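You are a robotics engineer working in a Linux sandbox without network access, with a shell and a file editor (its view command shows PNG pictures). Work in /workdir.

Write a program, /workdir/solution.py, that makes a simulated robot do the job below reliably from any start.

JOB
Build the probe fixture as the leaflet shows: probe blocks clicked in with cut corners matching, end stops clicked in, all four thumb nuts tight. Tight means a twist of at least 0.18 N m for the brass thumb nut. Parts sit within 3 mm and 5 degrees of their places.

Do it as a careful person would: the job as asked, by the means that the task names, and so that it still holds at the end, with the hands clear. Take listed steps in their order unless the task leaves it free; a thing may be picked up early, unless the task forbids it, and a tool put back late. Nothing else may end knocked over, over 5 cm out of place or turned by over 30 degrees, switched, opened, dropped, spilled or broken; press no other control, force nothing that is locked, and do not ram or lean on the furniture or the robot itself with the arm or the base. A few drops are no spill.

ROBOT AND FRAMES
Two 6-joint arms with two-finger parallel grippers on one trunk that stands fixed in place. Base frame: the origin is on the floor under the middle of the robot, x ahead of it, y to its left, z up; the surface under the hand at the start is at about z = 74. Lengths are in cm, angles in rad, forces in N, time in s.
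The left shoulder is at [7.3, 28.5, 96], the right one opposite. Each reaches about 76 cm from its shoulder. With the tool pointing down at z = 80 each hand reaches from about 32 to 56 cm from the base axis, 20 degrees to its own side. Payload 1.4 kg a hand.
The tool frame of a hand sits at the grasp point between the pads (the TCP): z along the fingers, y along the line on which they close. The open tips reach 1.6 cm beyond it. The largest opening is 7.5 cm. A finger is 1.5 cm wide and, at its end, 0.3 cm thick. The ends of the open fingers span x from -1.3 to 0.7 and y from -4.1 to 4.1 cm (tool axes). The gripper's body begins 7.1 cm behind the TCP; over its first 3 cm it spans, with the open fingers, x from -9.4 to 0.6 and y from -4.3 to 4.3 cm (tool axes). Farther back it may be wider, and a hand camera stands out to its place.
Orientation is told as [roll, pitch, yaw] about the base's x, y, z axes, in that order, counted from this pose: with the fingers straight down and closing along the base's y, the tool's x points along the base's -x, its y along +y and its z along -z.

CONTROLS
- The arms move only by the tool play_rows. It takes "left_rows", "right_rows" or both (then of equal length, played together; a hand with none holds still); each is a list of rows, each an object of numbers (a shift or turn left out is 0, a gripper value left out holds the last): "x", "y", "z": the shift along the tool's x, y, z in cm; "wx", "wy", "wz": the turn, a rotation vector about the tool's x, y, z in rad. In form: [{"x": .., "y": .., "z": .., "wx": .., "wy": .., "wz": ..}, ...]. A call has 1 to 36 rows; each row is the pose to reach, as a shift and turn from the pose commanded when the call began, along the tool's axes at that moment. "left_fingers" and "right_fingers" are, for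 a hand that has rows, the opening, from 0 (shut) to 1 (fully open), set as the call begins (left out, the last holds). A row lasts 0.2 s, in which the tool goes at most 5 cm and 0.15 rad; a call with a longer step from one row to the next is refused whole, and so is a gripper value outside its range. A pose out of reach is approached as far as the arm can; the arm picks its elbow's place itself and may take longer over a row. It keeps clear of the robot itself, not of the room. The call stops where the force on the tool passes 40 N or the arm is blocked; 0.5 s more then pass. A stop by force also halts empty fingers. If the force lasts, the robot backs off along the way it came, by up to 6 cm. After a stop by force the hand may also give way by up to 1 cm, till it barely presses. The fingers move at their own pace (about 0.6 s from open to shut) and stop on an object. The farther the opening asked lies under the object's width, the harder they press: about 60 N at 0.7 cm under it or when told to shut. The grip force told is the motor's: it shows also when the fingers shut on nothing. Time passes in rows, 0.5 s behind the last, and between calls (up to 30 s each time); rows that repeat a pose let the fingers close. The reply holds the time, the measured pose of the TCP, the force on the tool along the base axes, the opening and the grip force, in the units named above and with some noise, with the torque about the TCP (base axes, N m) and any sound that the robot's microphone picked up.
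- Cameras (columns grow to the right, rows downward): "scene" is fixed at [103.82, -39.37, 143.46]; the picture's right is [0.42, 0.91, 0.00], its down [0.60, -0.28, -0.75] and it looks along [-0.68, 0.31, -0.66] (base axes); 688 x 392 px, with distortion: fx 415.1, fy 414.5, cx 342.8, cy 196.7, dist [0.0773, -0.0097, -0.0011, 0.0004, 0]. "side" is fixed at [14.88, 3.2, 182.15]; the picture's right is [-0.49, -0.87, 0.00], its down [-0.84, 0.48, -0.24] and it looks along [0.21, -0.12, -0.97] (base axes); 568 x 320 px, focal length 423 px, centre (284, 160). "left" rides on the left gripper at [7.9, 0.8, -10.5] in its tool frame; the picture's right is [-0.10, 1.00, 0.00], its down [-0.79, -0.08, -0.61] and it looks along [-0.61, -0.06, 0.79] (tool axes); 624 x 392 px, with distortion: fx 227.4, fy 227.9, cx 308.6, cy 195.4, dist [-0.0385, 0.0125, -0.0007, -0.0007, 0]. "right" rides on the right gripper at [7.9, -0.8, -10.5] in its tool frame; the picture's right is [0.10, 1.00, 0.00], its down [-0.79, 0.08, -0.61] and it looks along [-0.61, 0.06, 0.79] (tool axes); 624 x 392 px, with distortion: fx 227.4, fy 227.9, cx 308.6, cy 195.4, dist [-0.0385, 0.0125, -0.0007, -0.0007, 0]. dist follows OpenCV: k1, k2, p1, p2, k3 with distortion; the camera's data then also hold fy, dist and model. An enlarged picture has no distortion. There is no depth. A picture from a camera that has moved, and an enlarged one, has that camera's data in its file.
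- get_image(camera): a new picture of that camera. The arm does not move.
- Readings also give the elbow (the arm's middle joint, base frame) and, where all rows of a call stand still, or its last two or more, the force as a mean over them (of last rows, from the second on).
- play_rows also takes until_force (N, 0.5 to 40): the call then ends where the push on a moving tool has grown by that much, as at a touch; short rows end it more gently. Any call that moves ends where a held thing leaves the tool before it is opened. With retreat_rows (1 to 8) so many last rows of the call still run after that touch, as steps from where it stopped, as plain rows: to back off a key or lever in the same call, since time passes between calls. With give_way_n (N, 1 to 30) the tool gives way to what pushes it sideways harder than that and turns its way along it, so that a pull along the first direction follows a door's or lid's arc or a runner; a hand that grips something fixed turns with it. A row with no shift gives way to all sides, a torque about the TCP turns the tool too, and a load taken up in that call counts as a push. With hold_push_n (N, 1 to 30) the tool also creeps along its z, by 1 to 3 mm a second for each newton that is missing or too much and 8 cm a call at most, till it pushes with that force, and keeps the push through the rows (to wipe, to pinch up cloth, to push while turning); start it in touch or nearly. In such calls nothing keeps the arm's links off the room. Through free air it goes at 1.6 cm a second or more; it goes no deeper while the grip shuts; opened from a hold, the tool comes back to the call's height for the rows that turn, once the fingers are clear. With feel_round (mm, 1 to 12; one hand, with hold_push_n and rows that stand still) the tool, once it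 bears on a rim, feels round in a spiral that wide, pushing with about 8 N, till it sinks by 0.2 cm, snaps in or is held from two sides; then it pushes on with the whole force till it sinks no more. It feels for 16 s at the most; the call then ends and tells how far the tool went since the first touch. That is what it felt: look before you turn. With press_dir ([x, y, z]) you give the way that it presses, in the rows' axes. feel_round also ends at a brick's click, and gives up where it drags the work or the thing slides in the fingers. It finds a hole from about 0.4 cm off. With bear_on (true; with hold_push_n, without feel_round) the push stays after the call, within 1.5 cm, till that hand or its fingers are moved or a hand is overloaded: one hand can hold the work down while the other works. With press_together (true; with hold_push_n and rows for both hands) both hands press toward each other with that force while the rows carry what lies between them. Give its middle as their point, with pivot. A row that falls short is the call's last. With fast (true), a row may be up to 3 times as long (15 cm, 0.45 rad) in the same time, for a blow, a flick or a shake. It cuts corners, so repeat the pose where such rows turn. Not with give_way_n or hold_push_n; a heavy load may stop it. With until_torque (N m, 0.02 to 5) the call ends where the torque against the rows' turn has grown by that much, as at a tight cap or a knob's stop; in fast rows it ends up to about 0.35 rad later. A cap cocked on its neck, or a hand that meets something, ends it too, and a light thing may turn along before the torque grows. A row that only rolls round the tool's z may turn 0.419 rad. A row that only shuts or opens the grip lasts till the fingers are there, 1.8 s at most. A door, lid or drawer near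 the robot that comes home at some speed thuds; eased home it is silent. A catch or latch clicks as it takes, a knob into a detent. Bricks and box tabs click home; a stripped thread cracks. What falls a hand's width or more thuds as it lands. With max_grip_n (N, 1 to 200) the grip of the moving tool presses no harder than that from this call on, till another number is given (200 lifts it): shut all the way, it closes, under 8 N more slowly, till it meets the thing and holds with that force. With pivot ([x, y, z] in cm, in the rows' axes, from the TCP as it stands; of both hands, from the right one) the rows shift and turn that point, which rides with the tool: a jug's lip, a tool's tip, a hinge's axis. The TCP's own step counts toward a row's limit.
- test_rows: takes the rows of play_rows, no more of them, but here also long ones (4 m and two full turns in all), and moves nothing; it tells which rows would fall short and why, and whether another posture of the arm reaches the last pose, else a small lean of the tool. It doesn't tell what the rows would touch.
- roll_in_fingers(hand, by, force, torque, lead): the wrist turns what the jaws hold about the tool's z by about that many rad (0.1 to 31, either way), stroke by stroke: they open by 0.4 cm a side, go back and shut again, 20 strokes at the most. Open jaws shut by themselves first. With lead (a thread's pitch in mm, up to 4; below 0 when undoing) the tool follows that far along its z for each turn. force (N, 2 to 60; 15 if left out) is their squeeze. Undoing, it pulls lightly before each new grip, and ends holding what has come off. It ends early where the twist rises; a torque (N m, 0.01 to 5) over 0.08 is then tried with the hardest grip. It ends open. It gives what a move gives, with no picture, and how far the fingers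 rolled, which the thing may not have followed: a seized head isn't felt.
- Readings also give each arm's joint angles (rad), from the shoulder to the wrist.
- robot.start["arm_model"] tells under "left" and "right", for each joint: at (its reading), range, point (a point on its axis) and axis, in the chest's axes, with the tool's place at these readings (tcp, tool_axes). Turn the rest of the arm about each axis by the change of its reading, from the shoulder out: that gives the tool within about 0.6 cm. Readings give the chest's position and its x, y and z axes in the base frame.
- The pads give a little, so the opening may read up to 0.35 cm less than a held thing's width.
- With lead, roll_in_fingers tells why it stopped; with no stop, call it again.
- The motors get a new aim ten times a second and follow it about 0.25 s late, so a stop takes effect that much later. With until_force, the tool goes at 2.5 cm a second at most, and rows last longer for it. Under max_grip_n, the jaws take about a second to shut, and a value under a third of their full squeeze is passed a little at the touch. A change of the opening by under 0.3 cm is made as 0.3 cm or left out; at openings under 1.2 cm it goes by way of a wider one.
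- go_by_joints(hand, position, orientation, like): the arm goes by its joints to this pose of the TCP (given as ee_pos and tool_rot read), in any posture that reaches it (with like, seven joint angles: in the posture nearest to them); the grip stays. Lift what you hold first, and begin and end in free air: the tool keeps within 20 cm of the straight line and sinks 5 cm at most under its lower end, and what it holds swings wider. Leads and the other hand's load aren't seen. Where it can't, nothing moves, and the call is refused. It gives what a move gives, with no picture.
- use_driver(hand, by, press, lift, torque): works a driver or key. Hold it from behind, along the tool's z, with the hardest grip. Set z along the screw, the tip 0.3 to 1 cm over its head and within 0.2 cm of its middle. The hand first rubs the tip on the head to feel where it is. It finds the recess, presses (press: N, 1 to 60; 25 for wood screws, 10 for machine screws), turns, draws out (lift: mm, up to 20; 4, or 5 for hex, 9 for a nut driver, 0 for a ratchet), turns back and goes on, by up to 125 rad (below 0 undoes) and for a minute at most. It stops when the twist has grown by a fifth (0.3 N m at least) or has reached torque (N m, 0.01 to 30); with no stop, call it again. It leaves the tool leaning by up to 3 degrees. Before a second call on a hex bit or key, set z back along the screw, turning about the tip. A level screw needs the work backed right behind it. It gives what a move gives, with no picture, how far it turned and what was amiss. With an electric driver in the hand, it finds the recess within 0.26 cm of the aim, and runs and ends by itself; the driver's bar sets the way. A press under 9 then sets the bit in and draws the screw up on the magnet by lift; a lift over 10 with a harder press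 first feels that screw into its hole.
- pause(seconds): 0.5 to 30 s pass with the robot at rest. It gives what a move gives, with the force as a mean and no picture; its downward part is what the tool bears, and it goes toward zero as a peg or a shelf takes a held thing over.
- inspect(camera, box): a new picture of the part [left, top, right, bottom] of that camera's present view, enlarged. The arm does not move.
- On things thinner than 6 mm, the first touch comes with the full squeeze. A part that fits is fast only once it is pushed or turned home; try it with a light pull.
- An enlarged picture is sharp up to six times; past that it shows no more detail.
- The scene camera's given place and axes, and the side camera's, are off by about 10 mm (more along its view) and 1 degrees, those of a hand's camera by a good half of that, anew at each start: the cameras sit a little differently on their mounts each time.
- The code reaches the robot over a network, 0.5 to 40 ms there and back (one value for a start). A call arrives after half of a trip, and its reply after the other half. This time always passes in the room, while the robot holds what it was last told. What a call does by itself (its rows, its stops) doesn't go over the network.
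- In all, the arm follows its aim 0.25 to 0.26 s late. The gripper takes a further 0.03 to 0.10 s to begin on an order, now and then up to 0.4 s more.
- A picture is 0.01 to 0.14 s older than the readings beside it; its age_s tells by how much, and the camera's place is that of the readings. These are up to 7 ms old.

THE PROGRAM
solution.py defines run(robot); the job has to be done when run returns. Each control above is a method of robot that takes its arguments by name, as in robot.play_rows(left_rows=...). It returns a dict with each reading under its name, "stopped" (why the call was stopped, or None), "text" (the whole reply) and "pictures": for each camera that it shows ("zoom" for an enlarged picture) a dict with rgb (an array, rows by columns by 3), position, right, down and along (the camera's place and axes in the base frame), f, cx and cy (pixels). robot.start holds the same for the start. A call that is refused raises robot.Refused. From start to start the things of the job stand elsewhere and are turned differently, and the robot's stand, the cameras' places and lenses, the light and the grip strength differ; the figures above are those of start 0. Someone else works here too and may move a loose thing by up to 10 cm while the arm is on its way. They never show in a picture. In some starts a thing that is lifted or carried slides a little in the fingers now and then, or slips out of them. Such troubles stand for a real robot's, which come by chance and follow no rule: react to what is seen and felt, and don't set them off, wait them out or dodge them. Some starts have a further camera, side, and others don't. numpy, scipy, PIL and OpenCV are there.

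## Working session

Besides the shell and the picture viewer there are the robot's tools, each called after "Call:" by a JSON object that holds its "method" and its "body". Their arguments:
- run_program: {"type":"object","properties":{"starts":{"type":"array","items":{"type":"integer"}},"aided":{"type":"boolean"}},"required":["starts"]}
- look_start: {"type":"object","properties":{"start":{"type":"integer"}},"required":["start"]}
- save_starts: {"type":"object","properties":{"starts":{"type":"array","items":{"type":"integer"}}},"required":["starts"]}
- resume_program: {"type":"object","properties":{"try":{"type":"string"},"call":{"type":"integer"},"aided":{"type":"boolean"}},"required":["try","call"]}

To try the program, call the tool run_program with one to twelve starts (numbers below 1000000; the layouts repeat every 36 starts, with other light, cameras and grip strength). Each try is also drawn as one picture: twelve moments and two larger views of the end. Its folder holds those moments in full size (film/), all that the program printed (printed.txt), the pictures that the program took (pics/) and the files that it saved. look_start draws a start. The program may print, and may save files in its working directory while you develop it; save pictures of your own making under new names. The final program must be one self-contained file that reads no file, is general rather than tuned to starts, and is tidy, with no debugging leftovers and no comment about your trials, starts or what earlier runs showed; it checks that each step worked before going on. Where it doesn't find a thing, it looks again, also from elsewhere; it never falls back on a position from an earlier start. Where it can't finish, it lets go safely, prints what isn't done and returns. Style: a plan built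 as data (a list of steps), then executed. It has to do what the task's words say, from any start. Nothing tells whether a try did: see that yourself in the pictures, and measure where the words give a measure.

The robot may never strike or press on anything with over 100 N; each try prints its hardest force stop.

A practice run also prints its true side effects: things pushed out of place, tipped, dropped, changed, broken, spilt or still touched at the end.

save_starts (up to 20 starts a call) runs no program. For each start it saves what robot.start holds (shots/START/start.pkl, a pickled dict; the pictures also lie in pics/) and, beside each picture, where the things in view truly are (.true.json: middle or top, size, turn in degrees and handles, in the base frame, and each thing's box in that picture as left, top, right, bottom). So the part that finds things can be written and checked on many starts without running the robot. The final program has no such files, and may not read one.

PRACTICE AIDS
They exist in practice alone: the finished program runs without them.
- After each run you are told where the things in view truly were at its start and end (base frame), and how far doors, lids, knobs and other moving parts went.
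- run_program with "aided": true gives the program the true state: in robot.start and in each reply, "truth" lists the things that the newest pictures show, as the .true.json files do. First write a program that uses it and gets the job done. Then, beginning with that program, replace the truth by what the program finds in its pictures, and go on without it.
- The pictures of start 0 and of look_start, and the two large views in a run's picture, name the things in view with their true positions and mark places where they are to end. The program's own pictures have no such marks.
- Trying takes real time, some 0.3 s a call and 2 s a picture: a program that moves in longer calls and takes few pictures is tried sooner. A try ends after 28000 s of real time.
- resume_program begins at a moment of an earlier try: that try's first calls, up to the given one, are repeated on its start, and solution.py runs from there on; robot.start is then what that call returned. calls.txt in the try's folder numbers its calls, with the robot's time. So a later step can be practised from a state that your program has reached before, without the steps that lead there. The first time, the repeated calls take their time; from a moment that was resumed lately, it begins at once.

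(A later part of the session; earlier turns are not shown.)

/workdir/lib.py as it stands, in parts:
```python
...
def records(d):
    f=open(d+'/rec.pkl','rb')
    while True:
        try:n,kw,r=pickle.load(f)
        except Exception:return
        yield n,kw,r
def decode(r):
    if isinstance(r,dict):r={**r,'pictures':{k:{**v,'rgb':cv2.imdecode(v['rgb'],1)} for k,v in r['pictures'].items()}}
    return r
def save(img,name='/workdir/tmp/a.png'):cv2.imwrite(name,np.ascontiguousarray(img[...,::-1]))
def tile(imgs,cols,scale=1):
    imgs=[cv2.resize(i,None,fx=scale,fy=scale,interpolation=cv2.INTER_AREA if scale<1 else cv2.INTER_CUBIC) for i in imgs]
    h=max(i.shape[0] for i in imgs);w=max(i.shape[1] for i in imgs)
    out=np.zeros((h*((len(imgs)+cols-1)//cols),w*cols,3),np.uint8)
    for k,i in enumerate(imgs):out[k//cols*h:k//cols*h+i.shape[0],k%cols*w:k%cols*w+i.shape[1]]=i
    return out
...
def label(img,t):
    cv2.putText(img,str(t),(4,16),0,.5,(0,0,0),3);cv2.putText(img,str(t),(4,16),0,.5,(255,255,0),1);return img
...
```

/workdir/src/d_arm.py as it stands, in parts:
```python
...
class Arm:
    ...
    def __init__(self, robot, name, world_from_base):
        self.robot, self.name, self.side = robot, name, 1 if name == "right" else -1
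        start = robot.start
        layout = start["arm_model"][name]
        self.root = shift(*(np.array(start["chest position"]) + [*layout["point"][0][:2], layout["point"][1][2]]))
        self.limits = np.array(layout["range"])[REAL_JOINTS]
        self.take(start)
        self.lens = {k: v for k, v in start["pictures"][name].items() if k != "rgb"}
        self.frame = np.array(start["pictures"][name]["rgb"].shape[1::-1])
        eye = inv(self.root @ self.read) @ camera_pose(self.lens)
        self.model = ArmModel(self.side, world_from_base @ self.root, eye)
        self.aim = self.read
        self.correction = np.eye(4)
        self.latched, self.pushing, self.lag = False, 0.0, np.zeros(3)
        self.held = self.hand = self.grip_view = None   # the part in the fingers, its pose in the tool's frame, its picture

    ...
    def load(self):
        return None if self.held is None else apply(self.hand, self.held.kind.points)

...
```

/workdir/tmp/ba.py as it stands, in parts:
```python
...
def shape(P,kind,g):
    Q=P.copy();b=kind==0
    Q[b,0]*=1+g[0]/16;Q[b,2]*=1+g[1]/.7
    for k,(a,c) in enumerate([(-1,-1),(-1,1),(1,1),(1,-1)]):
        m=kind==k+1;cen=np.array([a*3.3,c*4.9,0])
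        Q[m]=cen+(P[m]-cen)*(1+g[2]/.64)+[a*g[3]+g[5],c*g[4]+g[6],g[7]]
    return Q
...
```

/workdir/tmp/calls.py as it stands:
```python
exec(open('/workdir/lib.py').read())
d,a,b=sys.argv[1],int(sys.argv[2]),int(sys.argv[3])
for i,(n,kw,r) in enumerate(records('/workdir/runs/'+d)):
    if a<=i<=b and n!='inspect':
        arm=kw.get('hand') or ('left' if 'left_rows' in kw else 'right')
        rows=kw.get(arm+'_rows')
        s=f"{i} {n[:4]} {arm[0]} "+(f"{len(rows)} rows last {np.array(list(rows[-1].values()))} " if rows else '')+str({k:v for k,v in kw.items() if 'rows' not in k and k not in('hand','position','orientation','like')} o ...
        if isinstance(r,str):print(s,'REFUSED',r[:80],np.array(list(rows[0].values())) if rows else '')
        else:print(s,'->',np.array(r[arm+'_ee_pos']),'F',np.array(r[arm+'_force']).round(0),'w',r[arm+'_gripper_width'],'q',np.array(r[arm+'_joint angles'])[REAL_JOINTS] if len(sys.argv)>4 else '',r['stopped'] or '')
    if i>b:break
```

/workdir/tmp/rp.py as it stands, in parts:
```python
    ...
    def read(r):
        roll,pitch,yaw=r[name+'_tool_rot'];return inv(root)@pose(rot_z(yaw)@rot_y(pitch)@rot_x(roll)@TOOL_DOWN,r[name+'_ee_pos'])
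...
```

```bash
cd /workdir && for s in 28 20; do echo == $s; ./lg 032_start$s 0 2000 "marks|SNAP|CPU|lifted|fingers (left|right)|displacement|above|down|key|refit|stroke|block|see |gripped|press" | grep -E "spring|TROUBLE|lowered|touched" | cut -c1-135 | head -75; done
```

```text
== 28
71 heat spring 0.62 [-3.6 -19.2 1.9]
71 identify spring 2 [-3.7 -19.41 1.94] up [-0. 0. 1.] yaw -1 m 0.76 fill 0.90 score 8.7 gap -0.06
71 heat spring 0.59 [24.8 -30. 1.2]
71 identify spring 1 [26.03 -29.85 0.53] up [0. -0. 1.] yaw -3 m 0.84 fill 0.93 score 6.2 gap -0.77
78 identify spring 2 [25.55 -29.69 1.06] up [0. -0. 1.] yaw 13 m 0.55 fill 0.89 score 7.7 gap -0.24
78 heat spring 0.58 [5.2 -11.6 1.2]
78 identify spring 1 [6.31 -11.78 1.42] up [-0.04 0.68 0.74] yaw 16 m 0.54 fill 0.63 score 2.1 gap -0.89
84 identify spring 2 [4.96 -11.19 0.87] up [0. 1. 0.] yaw 90 m 0.77 fill 0.78 score 5.0 gap -0.89
84 heat spring 0.58 [-22. -18. 1.2]
84 identify spring 1 [-21.92 -18.03 0.58] up [-0. 1. 0.] yaw 47 m 0.46 fill 0.89 score 5.2 gap -0.12
90 identify spring 2 [-22.25 -18.33 -0.] up [-0. 1. 0.] yaw 63 m 0.21 fill 0.84 score 2.1 gap -0.70
90 heat spring 0.55 [-1.2 -43.6 1.2]
90 identify spring 2 [-1.14 -43.63 1.18] up [0.04 0.69 0.73] yaw -47 m 0.65 fill 0.81 score 6.0 gap -0.24
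90 heat spring 0.42 [-8.8 -5.6 1.2]
90 identify spring 2 [-7.65 -4.93 0.9] up [0. 0. 1.] yaw 0 m 0.14 fill 0.67 score 1.6 gap -0.84
96 identify spring 2 [-7.98 -4.72 1.09] up [-0. 1. 0.] yaw 0 m 0.59 fill 0.60 score 4.1 gap -0.72
96 heat spring 0.38 [-8.8 -3.2 1.2]
96 identify spring 2 [-8.89 -2.56 2.26] up [-0. 1. -0.] yaw 0 m 0.19 fill 0.55 score 3.0 gap 0.31
102 identify spring 2 [-7.93 -2.85 1.27] up [-0. 1. -0.] yaw 0 m 0.61 fill 0.67 score 4.9 gap -0.73
102 heat spring 0.37 [-8. 4.8 1.2]
102 identify spring 2 [-8.03 3.56 2.74] up [-0. 0. 1.] yaw 1 m 0.17 fill 0.65 score 3.0 gap -0.36
108 identify spring 2 [-7.55 4.44 0.54] up [-0. 1. -0.] yaw 0 m 0.77 fill 0.88 score 4.9 gap -0.88
108 heat spring 0.35 [-8. 2.4 1.2]
108 identify spring 2 [-7.88 2.31 2.39] up [0. 1. 0.] yaw 0 m 0.21 fill 0.69 score 4.2 gap -0.11
114 identify spring 2 [-8.27 3.07 2.] up [0. 1. -0.] yaw 0 m 0.34 fill 0.66 score 4.7 gap -0.25
114 heat spring 0.33 [-8.8 -0.8 1.2]
114 identify spring 2 [-7.19 -0.29 0.03] up [0.58 0.63 0.52] yaw -2 m 0.78 fill 0.78 score 2.2 gap -1.24
120 identify spring 2 [-7.59 -1.14 0.45] up [0. 1. -0.] yaw 180 m 0.79 fill 0.89 score 5.0 gap -0.90
120 heat spring 0.32 [-8. -8. 1.2]
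120 identify spring 2 [-8.17 -7.95 0.9] up [0. 0. 1.] yaw 0 m 0.00 fill 0.36 score -0.2 gap -0.53
126 identify spring 2 [-7.28 -9.46 -0.22] up [-0. 1. -0.] yaw 0 m 0.92 fill 0.84 score 4.7 gap -0.92
126 heat spring 0.27 [-8.8 9.2 1.2]
129 heat spring 0.27 [-8.8 9.2 1.2]
132 heat spring 0.27 [-8.8 9.2 1.2]
135 heat spring 0.27 [-8.8 9.2 1.2]
138 heat spring 0.27 [-8.8 9.2 1.2]
142 heat spring 0.27 [-8.8 9.2 1.2]
145 heat spring 0.27 [-8.8 9.2 1.2]
148 heat spring 0.31 [-8. 7.2 1.2]
148 identify spring 2 [-8.84 6.27 2.83] up [0.64 0.55 0.54] yaw 26 m 0.22 fill 0.54 score 2.2 gap 0.15
154 identify spring 2 [-8.02 4.61 1.37] up [-0. 1. 0.] yaw -1 m 0.29 fill 0.58 score 2.5 gap -0.65
154 heat spring 0.25 [-8.4 9.6 1.2]
157 heat spring 0.21 [-8. -10.4 1.2]
160 heat spring 0.21 [-8.8 10. 1.2]
164 heat spring 0.21 [-8.8 10. 1.2]
167 heat spring 0.21 [-8.8 10. 1.2]
170 heat spring 0.21 [-8.8 10. 1.2]
173 heat spring 0.21 [-8.8 10. 1.2]
176 heat spring 0.21 [-8.8 10. 1.2]
208 touched [0. 0.] [-0.22 -0.91 1.9]
246 touched [0. 0.] [-1.22 1.48 1.56]
281 touched [0. 0.] [0.36 -0.06 1.63]
316 touched [0. 0.] [-0.18 -0. 1.32]
327 pick spring left cost 1.0 open 3.2 lean 0 rest None
352 touched [0. 0.] [-0.4 0.7 38.]
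360 touched [0. 0.] [-1.08 -0.11 37.55]
368 touched [1.3 0.] [2.58 0.6 39.32]
377 touched [-1.3 0.] [-1.22 -0.3 38.87]
385 touched [0. 1.3] [0.54 1.28 37.19]
387 lowered [-0.23 -1.24 -0.54]
391 DONE put a spring on the far left post
398 identify spring 2 [25.24 -30.13 1.03] up [0. -0. 1.] yaw 2 m 0.50 fill 0.76 score 6.3 gap -0.27
398 pick spring right cost 2.8 open 3.2 lean 38 rest None
420 touched [0. 0.] [2.1 2.48 41.58]
428 touched [0. 0.] [-1.83 -1.53 38.61]
436 touched [1.3 0.] [2.98 2.11 41.98]
445 touched [-1.3 0.] [-2.01 -1.23 36.62]
447 lowered [-0.47 -0.74 2.77]
451 DONE put a spring on the far right post
457 identify spring 2 [-1.58 -43.66 1.24] up [0. -0. 1.] yaw 5 m 0.58 fill 0.84 score 7.2 gap -0.06
457 pick spring right cost 2.3 open 3.2 lean 30 rest None
479 touched [0. 0.] [-1.08 -2.13 36.38]
481 lowered [0.65 3.55 1.95]
485 DONE put a spring on the near left post
488 heat spring 0.31 [-8.8 0.8 1.2]
== 20
113 heat spring 0.57 [10.8 -12.8 1.2]
113 identify spring 1 [10.84 -12.51 0.49] up [0.57 0.64 0.51] yaw -23 m 0.74 fill 0.87 score 4.5 gap -0.78
113 heat spring 0.56 [-20.4 -11.6 1.2]
119 identify spring 2 [-20.12 -12.12 1.41] up [0. -0. 1.] yaw 2 m 0.40 fill 0.77 score 5.6 gap 0.11
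119 heat spring 0.52 [-13.6 2.8 1.2]
119 identify spring 1 [-13.62 2.83 1.6] up [0.01 0.58 0.81] yaw -45 m 0.82 fill 0.91 score 6.2 gap 0.13
119 heat spring 0.52 [3.6 -11.6 1.2]
119 identify spring 1 [4.16 -11.52 1.26] up [0. 1. 0.] yaw 78 m 0.16 fill 0.63 score 0.9 gap -0.81
125 identify spring 2 [4.67 -13.64 1.57] up [-0. 0. 1.] yaw 0 m 0.17 fill 0.42 score 1.8 gap 0.27
125 heat spring 0.51 [6.4 -11.2 3.]
125 identify spring 1 [5.44 -12.75 2.9] up [0.61 0.5 0.61] yaw -32 m 0.34 fill 0.57 score 2.5 gap 0.33
132 identify spring 2 [5.44 -12.59 4.] up [0.01 0.67 0.74] yaw 30 m 0.11 fill 0.29 score -2.2 gap 0.99
132 heat spring 0.45 [-18.8 -5.2 1.2]
132 identify spring 1 [-18.94 -4.16 0.9] up [-0. 1. 0.] yaw 17 m 0.60 fill 0.88 score 6.0 gap 0.20
200 touched [0. 0.] [0.89 0.12 1.17]
239 touched [0. 0.] [0.12 -1.54 2.29]
278 touched [0. 0.] [-0.92 1.9 6.18]
286 touched [0. 0.] [1.67 1.13 6.89]
295 touched [1.3 0.] [1.69 1.48 6.32]
304 touched [-1.3 0.] [0.04 -2.06 1.84]
342 touched [0. 0.] [-0.27 -0.42 5.63]
351 touched [0. 0.] [0.02 -1.18 1.03]
389 identify spring 2 [-13.63 2.8 1.25] up [0. 0. 1.] yaw -2 m 0.46 fill 0.82 score 6.4 gap -0.05
389 pick spring left cost 1.0 open 3.2 lean 8 rest None
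413 touched [0. 0.] [-0.71 1.78 36.18]
415 lowered [-0.28 -1. 27.51]
417 lowered [-0.29 -1.14 27.3]
419 lowered [-0.28 -1.04 27.3]
423 DONE put a spring on the far left post
430 identify spring 2 [10.54 -12.84 1.06] up [0. 0. 1.] yaw -3 m 0.54 fill 0.85 score 7.1 gap -0.24
430 pick spring right cost 1.8 open 3.2 lean 23 rest None
450 touched [0. 0.] [-0.03 0.82 39.14]
458 touched [0. 0.] [-0.1 -0.6 38.65]
468 touched [1.3 0.] [1.63 0.5 37.83]
476 touched [-1.3 0.] [-3.1 0.31 37.66]
485 touched [0. 1.3] [-1.92 0.44 38.21]
494 touched [0. -1.3] [-1.38 -0.72 37.54]
504 touched [1.69 1.69] [-0.62 1.01 38.12]
514 touched [-1.69 -1.69] [-1.28 -2.37 40.09]
523 touched [1.69 -1.69] [2.4 -1.24 41.88]
532 touched [-1.69 1.69] [0.23 2.5 39.9]
533 TROUBLE put a spring on the far right post - the spring doesn't go over the posts
547 identify spring 2 [-18.63 -4.75 1.22] up [0.04 0.04 1.] yaw 4 m 0.52 fill 0.81 score 5.9 gap -0.12
547 pick spring right cost 0.7 open 3.2 lean 4 rest None
568 touched [0. 0.] [0.39 -1.1 36.16]
570 lowered [-0.22 -0.01 -1.52]
574 DONE put a spring on the far right post
580 identify spring 2 [-20.05 -12.1 1.13] up [0.04 -0.05 1.] yaw 1 m 0.51 fill 0.80 score 5.7 gap -0.21
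580 pick spring left cost 0.7 open 3.2 lean 7 rest None
584 TROUBLE put a spring on the near left post - the spring doesn't lie as it did
592 identify spring 2 [-20.08 -12.23 1.04] up [-0. -0. 1.] yaw 0 m 0.52 fill 0.78 score 6.5 gap -0.26
592 pick spring right cost 0.8 open 3.2 lean 7 rest None
617 touched [0. 0.] [-2.8 1.47 33.45]
619 lowered [-1.33 -0.48 -2.14]
623 DONE put a spring on the near left post
629 identify spring 2 [-17.41 -48.97 1.1] up [0. -0. 1.] yaw 0 m 0.53 fill 0.80 score 6.5 gap -0.20
629 pick spring right cost 0.7 open 3.2 lean 7 rest None
652 touched [0. 0.] [-0.26 -2.15 37.]
654 lowered [-2.99 3.6 21.51]
656 lowered [-2.79 3.04 21.34]
658 lowered [-2.72 3.31 21.37]
662 TROUBLE put a spring on the near right post - the spring doesn't sit in its place
670 identify spring 2 [-6.06 -8.33 6.21] up [0.03 0.66 0.75] yaw -146 m 0.45 fill 0.87 score -2.0 gap 2.98
670 pick spring right cost 1.5 open 3.2 lean 34 rest None
680 TROUBLE put a spring on the near right post - the spring doesn't sit in the fingers as it should
694 identify spring 2 [-14.87 -8.94 0.86] up [-0. 0. 1.] yaw 0 m 0.80 fill 0.89 score 8.2 gap -0.44
694 pick spring right cost 0.7 open 3.2 lean 7 rest None
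715 touched [0. 0.] [-0.96 1.14 36.6]
717 lowered [-0.36 -1.13 6.61]
719 lowered [0.23 -1.49 0.64]
723 DONE put a spring on the near right post
748 touched [0. 0.] [-0.46 -0.81 4.32]
750 lowered [0.17 0.39 0.18]
754 DONE lay the floating plate on the springs
775 touched [0. 0.] [-0.45 0.74 6.93]
```

```bash
cd /workdir && cat pv.py; ls runs/032_start20 | grep -E "^v0(40[0-9]|41[0-9]|42[0-3]|6[3-7][0-9])" | tr '\n' ' '; ./lg 032_start20 629 682; python3 tmp/calls.py 032_start20 409 421 | cut -c1-200
```

```text
#!/usr/bin/env python3
"""pv.py height cols run:call,call... : tiles chosen v*.jpg"""
import sys,glob,os,cv2,numpy as np
H,cols=int(sys.argv[1]),int(sys.argv[2]);ims=[]
for a in sys.argv[3:]:
    d,cs=a.split(':')
    for c in cs.split(','):
        lo,hi=(map(int,c.split('-')) if '-' in c else (int(c),int(c)))
        ims+=[cv2.imread(f) for f in sorted(glob.glob(f'/workdir/runs/{d}/v*.jpg')) if lo<=int(os.path.basename(f)[1:5])<=hi]
if os.path.exists('/workdir/tmp/a.png'):os.remove('/workdir/tmp/a.png')
ims=[cv2.resize(i,(int(i.shape[1]*H/i.shape[0]),H),interpolation=cv2.INTER_AREA if H<i.shape[0] else cv2.INTER_CUBIC) for i in ims[:40]]
W=H*cols;rows=[];x=W
for i in ims:
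    if x+i.shape[1]>W:rows.append(np.zeros((H,W,3),np.uint8));x=0
    rows[-1][:,x:x+i.shape[1]]=i;x+=i.shape[1]
cv2.imwrite('/workdir/tmp/a.png',np.vstack(rows))
v0401_0168.jpg v0405_0169.jpg v0409_0170.jpg v0422_0171.jpg v0423_0172.jpg v0631_0226.jpg v0632_0227.jpg v0640_0228.jpg v0643_0229.jpg v0647_0230.jpg v0661_0231.jpg v0662_0232.jpg v0666_0233.jpg v0669_0234.jpg v0670_0235.jpg v0670_0236.jpg v0672_0237.jpg v0673_0238.jpg 629 identify spring 2 [-17.41 -48.97 1.1] up [0. -0. 1.] yaw 0 m 0.53 fill 0.80 score 6.5 gap -0.20
629 pick spring right cost 0.7 open 3.2 lean 7 rest None
632 see spring [-0.42 2.63 -0.37 -0.21 -0.16 -0.2] m 0.60 n 43 fill 0.86
637 down [-0.32 0.33 -0.28]
638 gripped 1.33 1.4 [-0.48 0.06 -1.82]
640 see spring [3.78 0. -1.36 0.02 -1.44 -0.] m 0.94 n 16 fill 0.96
640 SLID [-3.37 -0. 0.79 -0.02 -1.44 -0.]
641 goal 0.2 [0.24 0.4 0.4] lean 9 slack 0.60
644 displacement [0 0] 0.5
648 displacement [-1 0] 0.46
650 above [0.05 -0.21 0.12] [-0.32 0.62 44.71]
652 touched [0. 0.] [-0.26 -2.15 37.]
654 lowered [-2.99 3.6 21.51]
656 lowered [-2.79 3.04 21.34]
658 lowered [-2.72 3.31 21.37]
662 see spring [-2.47 1.59 -0.39 -0.03 0.01 0.07] m 0.28 n 14 fill 0.83
662 TROUBLE put a spring on the near right post - the spring doesn't sit in its place
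670 identify spring 2 [-6.06 -8.33 6.21] up [0.03 0.66 0.75] yaw -146 m 0.45 fill 0.87 score -2.0 gap 2.98
670 pick spring right cost 1.5 open 3.2 lean 34 rest None
673 see spring [1.84 -2.18 -1.61 -0.86 -0.06 -0.85] m 0.52 n 35 fill 0.93
677 down [0.02 0.42 1.17]
678 gripped 1.33 1.4 [-0.41 -0.41 -1.86]
680 see spring [-0.54 0.07 0.08 0.01 0.04 0.] m 0.00 n 0 fill 0.99
680 TROUBLE put a spring on the near right post - the spring doesn't sit in the fingers as it should
411 play l 5 rows last [ 0.03 -0.12  0.42 -0.    0.    0.  ]  -> [55.75  7.21 83.02] F [-3.  0.  1.] w 1.33 q  
412 play l 5 rows last [-0.14  0.05  1.1  -0.    0.   -0.  ]  -> [55.83  7.19 81.81] F [0. 0. 1.] w 1.33 q  
413 play l 3 rows last [-0.37  0.37  0.43 -0.02 -0.02 -0.  ]  -> [55.66  7.32 81.57] F [-1.  0. -0.] w 1.33 q  
414 play l 5 rows last [-0.17  0.03  3.5   0.01  0.02  0.01]  -> [55.7   7.1  80.56] F [ 2.  1. 10.] w 1.33 q  
415 play l 4 rows last [ 0.13  0.12 -2.25 -0.01  0.01  0.  ]  -> [55.69  7.13 80.7 ] F [ 1. -1.  2.] w 1.33 q  
416 play l 4 rows last [-0.18 -0.12  2.4   0.01 -0.02 -0.01]  -> [55.7   7.09 80.51] F [-1.  3.  9.] w 1.33 q  
417 play l 4 rows last [ 0.14  0.11 -2.35 -0.01  0.02  0.  ]  -> [55.69  7.11 80.68] F [-1.  0.  1.] w 1.33 q  
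418 play l 4 rows last [-0.15 -0.16  2.25  0.01 -0.02 -0.  ]  -> [55.7   7.09 80.53] F [-5.  4.  8.] w 1.33 q  
419 play l 4 rows last [ 0.12  0.14 -2.28 -0.01  0.01  0.  ]  -> [55.69  7.12 80.68] F [1. 1. 1.] w 1.33 q  
420 play l 1 rows last [0. 0. 0. 0. 0. 0.] {'left_fingers': 0.41733333333333333} -> [55.63  7.13 80.51] F [-0.  1.  0.] w 3.13 q  
421 play l 5 rows last [ 0.94 -0.29 -5.4   0.01  0.01  0.  ]  -> [55.59  7.41 85.06] F [-2.  1.  0.] w 3.13 q  
```

```bash
cd /workdir && cat > tmp/t.py <<'E'
exec(open('/workdir/lib.py').read())
want={403:0,406:0,410:0,423:0,640:0,644:0,648:0,662:0,667:0,670:0}
ims=[]
for k,(n,kw,r) in enumerate(records('runs/032_start20')):
    if n=='inspect' and (402<=k<=423 or 640<=k<=670):
        p=decode(r)['pictures']['zoom']
        if p['f']>500:
            im=p['rgb'];ims.append(label(cv2.resize(im,(400,int(400*im.shape[0]/im.shape[1]))),k))
    if k>670:break
save(tile(ims,4))
E
rm -f tmp/a.png; OMP_NUM_THREADS=1 python3 tmp/t.py
```

```text
(no output)
```

View /workdir/tmp/a.png

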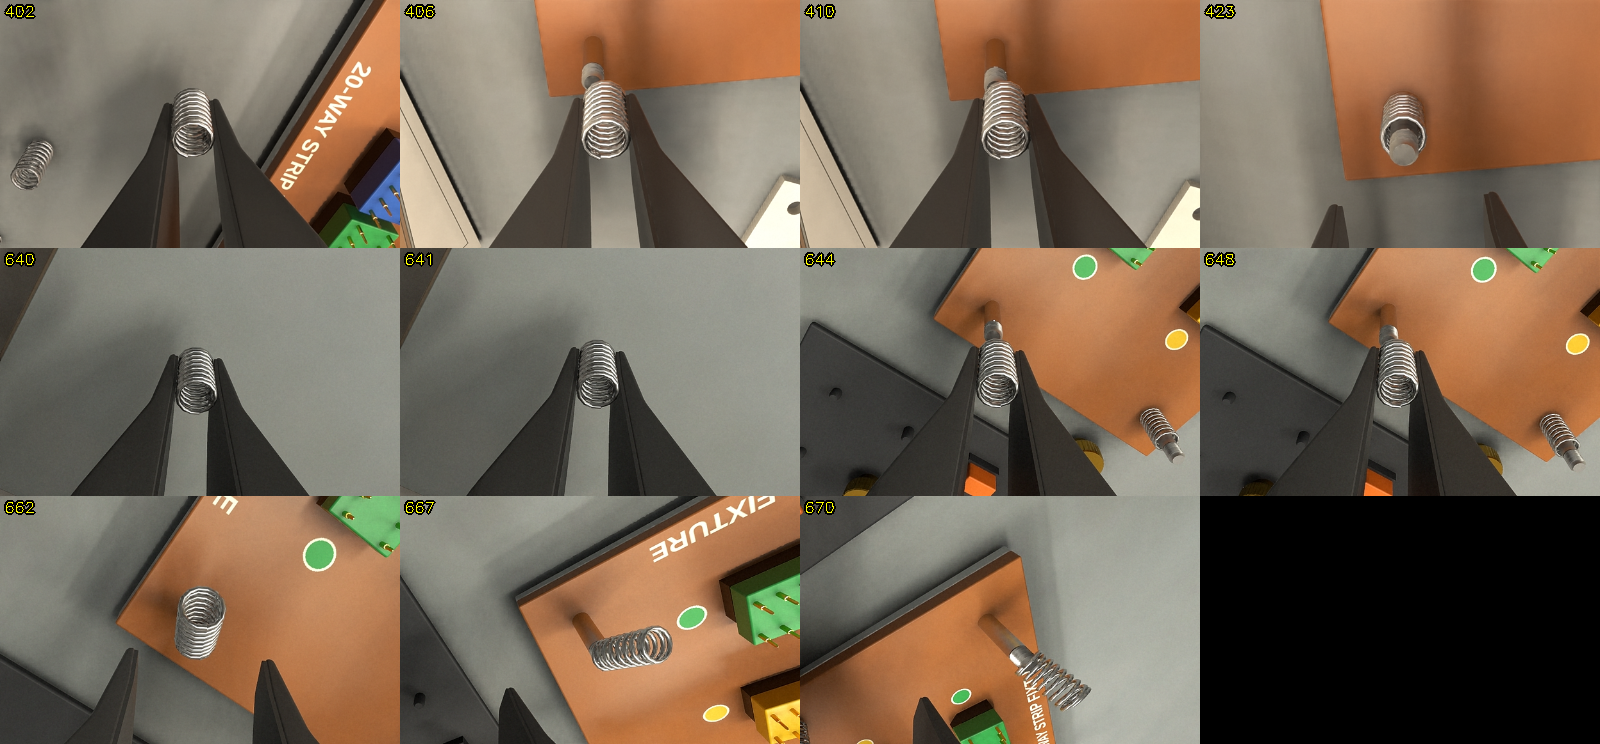

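```bash
cd /workdir && ls runs/032_start31 | grep -v "^v0" | tr '\n' ' '; ls runs/032_start31/film | head -20 | tr '\n' ' '; python3 - <<'E'
import json,glob,collections
c=collections.Counter()
for f in glob.glob('/workdir/shots/*/pics/*.true.json'):
    for t in json.load(open(f))['things']:c[t['name']]+=1
print(c)
E
cat > tmp/t.py <<'E'
exec(open('/workdir/lib.py').read())
import collections
c=collections.Counter()
for run in sorted(glob.glob('runs/032*')):
  for k,(n,kw,r) in enumerate(records(run)):
    if k==0 and run.endswith('t0'):print(r['arm_model']['right']['range'])
    if isinstance(r,dict):
        for l in r.get('text','').split('\n'):
            c[re.sub(r'-?[\d.]+','#',l)[:140]]+=1
    else:c['REFUSED '+r[:140]]+=1
for l,n in c.most_common():
    if not re.match(r'(left|right)_\w+[ a-z]*: \[?#',l):print(n,l)
E
OMP_NUM_THREADS=1 python3 tmp/t.py
```

```text
calls.txt film film.png log.txt pics printed.txt rec.pkl snap_0.pkl snap_1.pkl snap_2.pkl snap_3.pkl solution.py 00_0s.png 01_27s.png 02_57s.png 03_81s.png 04_119s.png 05_158s.png 06_211s.png 07_267s.png 08_331s.png 09_417s.png 10_519s.png 11_635s.png Counter({'steel spring': 768, 'brass thumb nut': 768, 'orange end stop': 576, 'white floating plate': 192, 'red probe block': 192, 'yellow probe block': 192, 'blue probe block': 192, 'green probe block': 192})
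[[-2.58309, 3.01942], [-1.53589, 2.05949], [0.0, 0.0], [0.03491, 3.05433], [-1.53589, 1.53589], [0.03491, 3.10669], [-2.05949, 2.05949]]
2969 t: #
2969 chest position: [#, #, #]
2969 chest axes: [[#, #, #], [#, #, #], [#, #, #]]
1735 right joints allow a turn about the tool's z of: [#, #]
1529 # times; it has an f, cx and cy of its own
1211 left joints allow a turn about the tool's z of: [#, #]
688 stops so far: #
131 stops so far: #, the hardest at # N
57 head pan, tilt: [#, #]
22 heard: snap
7 stopped in row # (right hand): the torque grew by the amount asked; the commanded pose is now the measured one
2 stopped in row # (left hand): the torque grew by the amount asked; the commanded pose is now the measured one
2 heard: pop
1 stopped in row # (right hand): the arm was blocked (hand on something outside); the commanded pose is now the measured one
1 stopped in row # (right hand): the arm was blocked; the commanded pose is now the measured one
1 left hand out of reach, approached as far as the arm can: row # (row #: joint # at its end (# is at the shoulder); short by # cm and # rad)
1 stopped in row # (right hand): the force on the tool passed its limit at # N (the readings are from after the stop); the commanded pose is n
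1 stopped in row # (right hand): the held thing left the tool; the commanded pose is now the measured one
```

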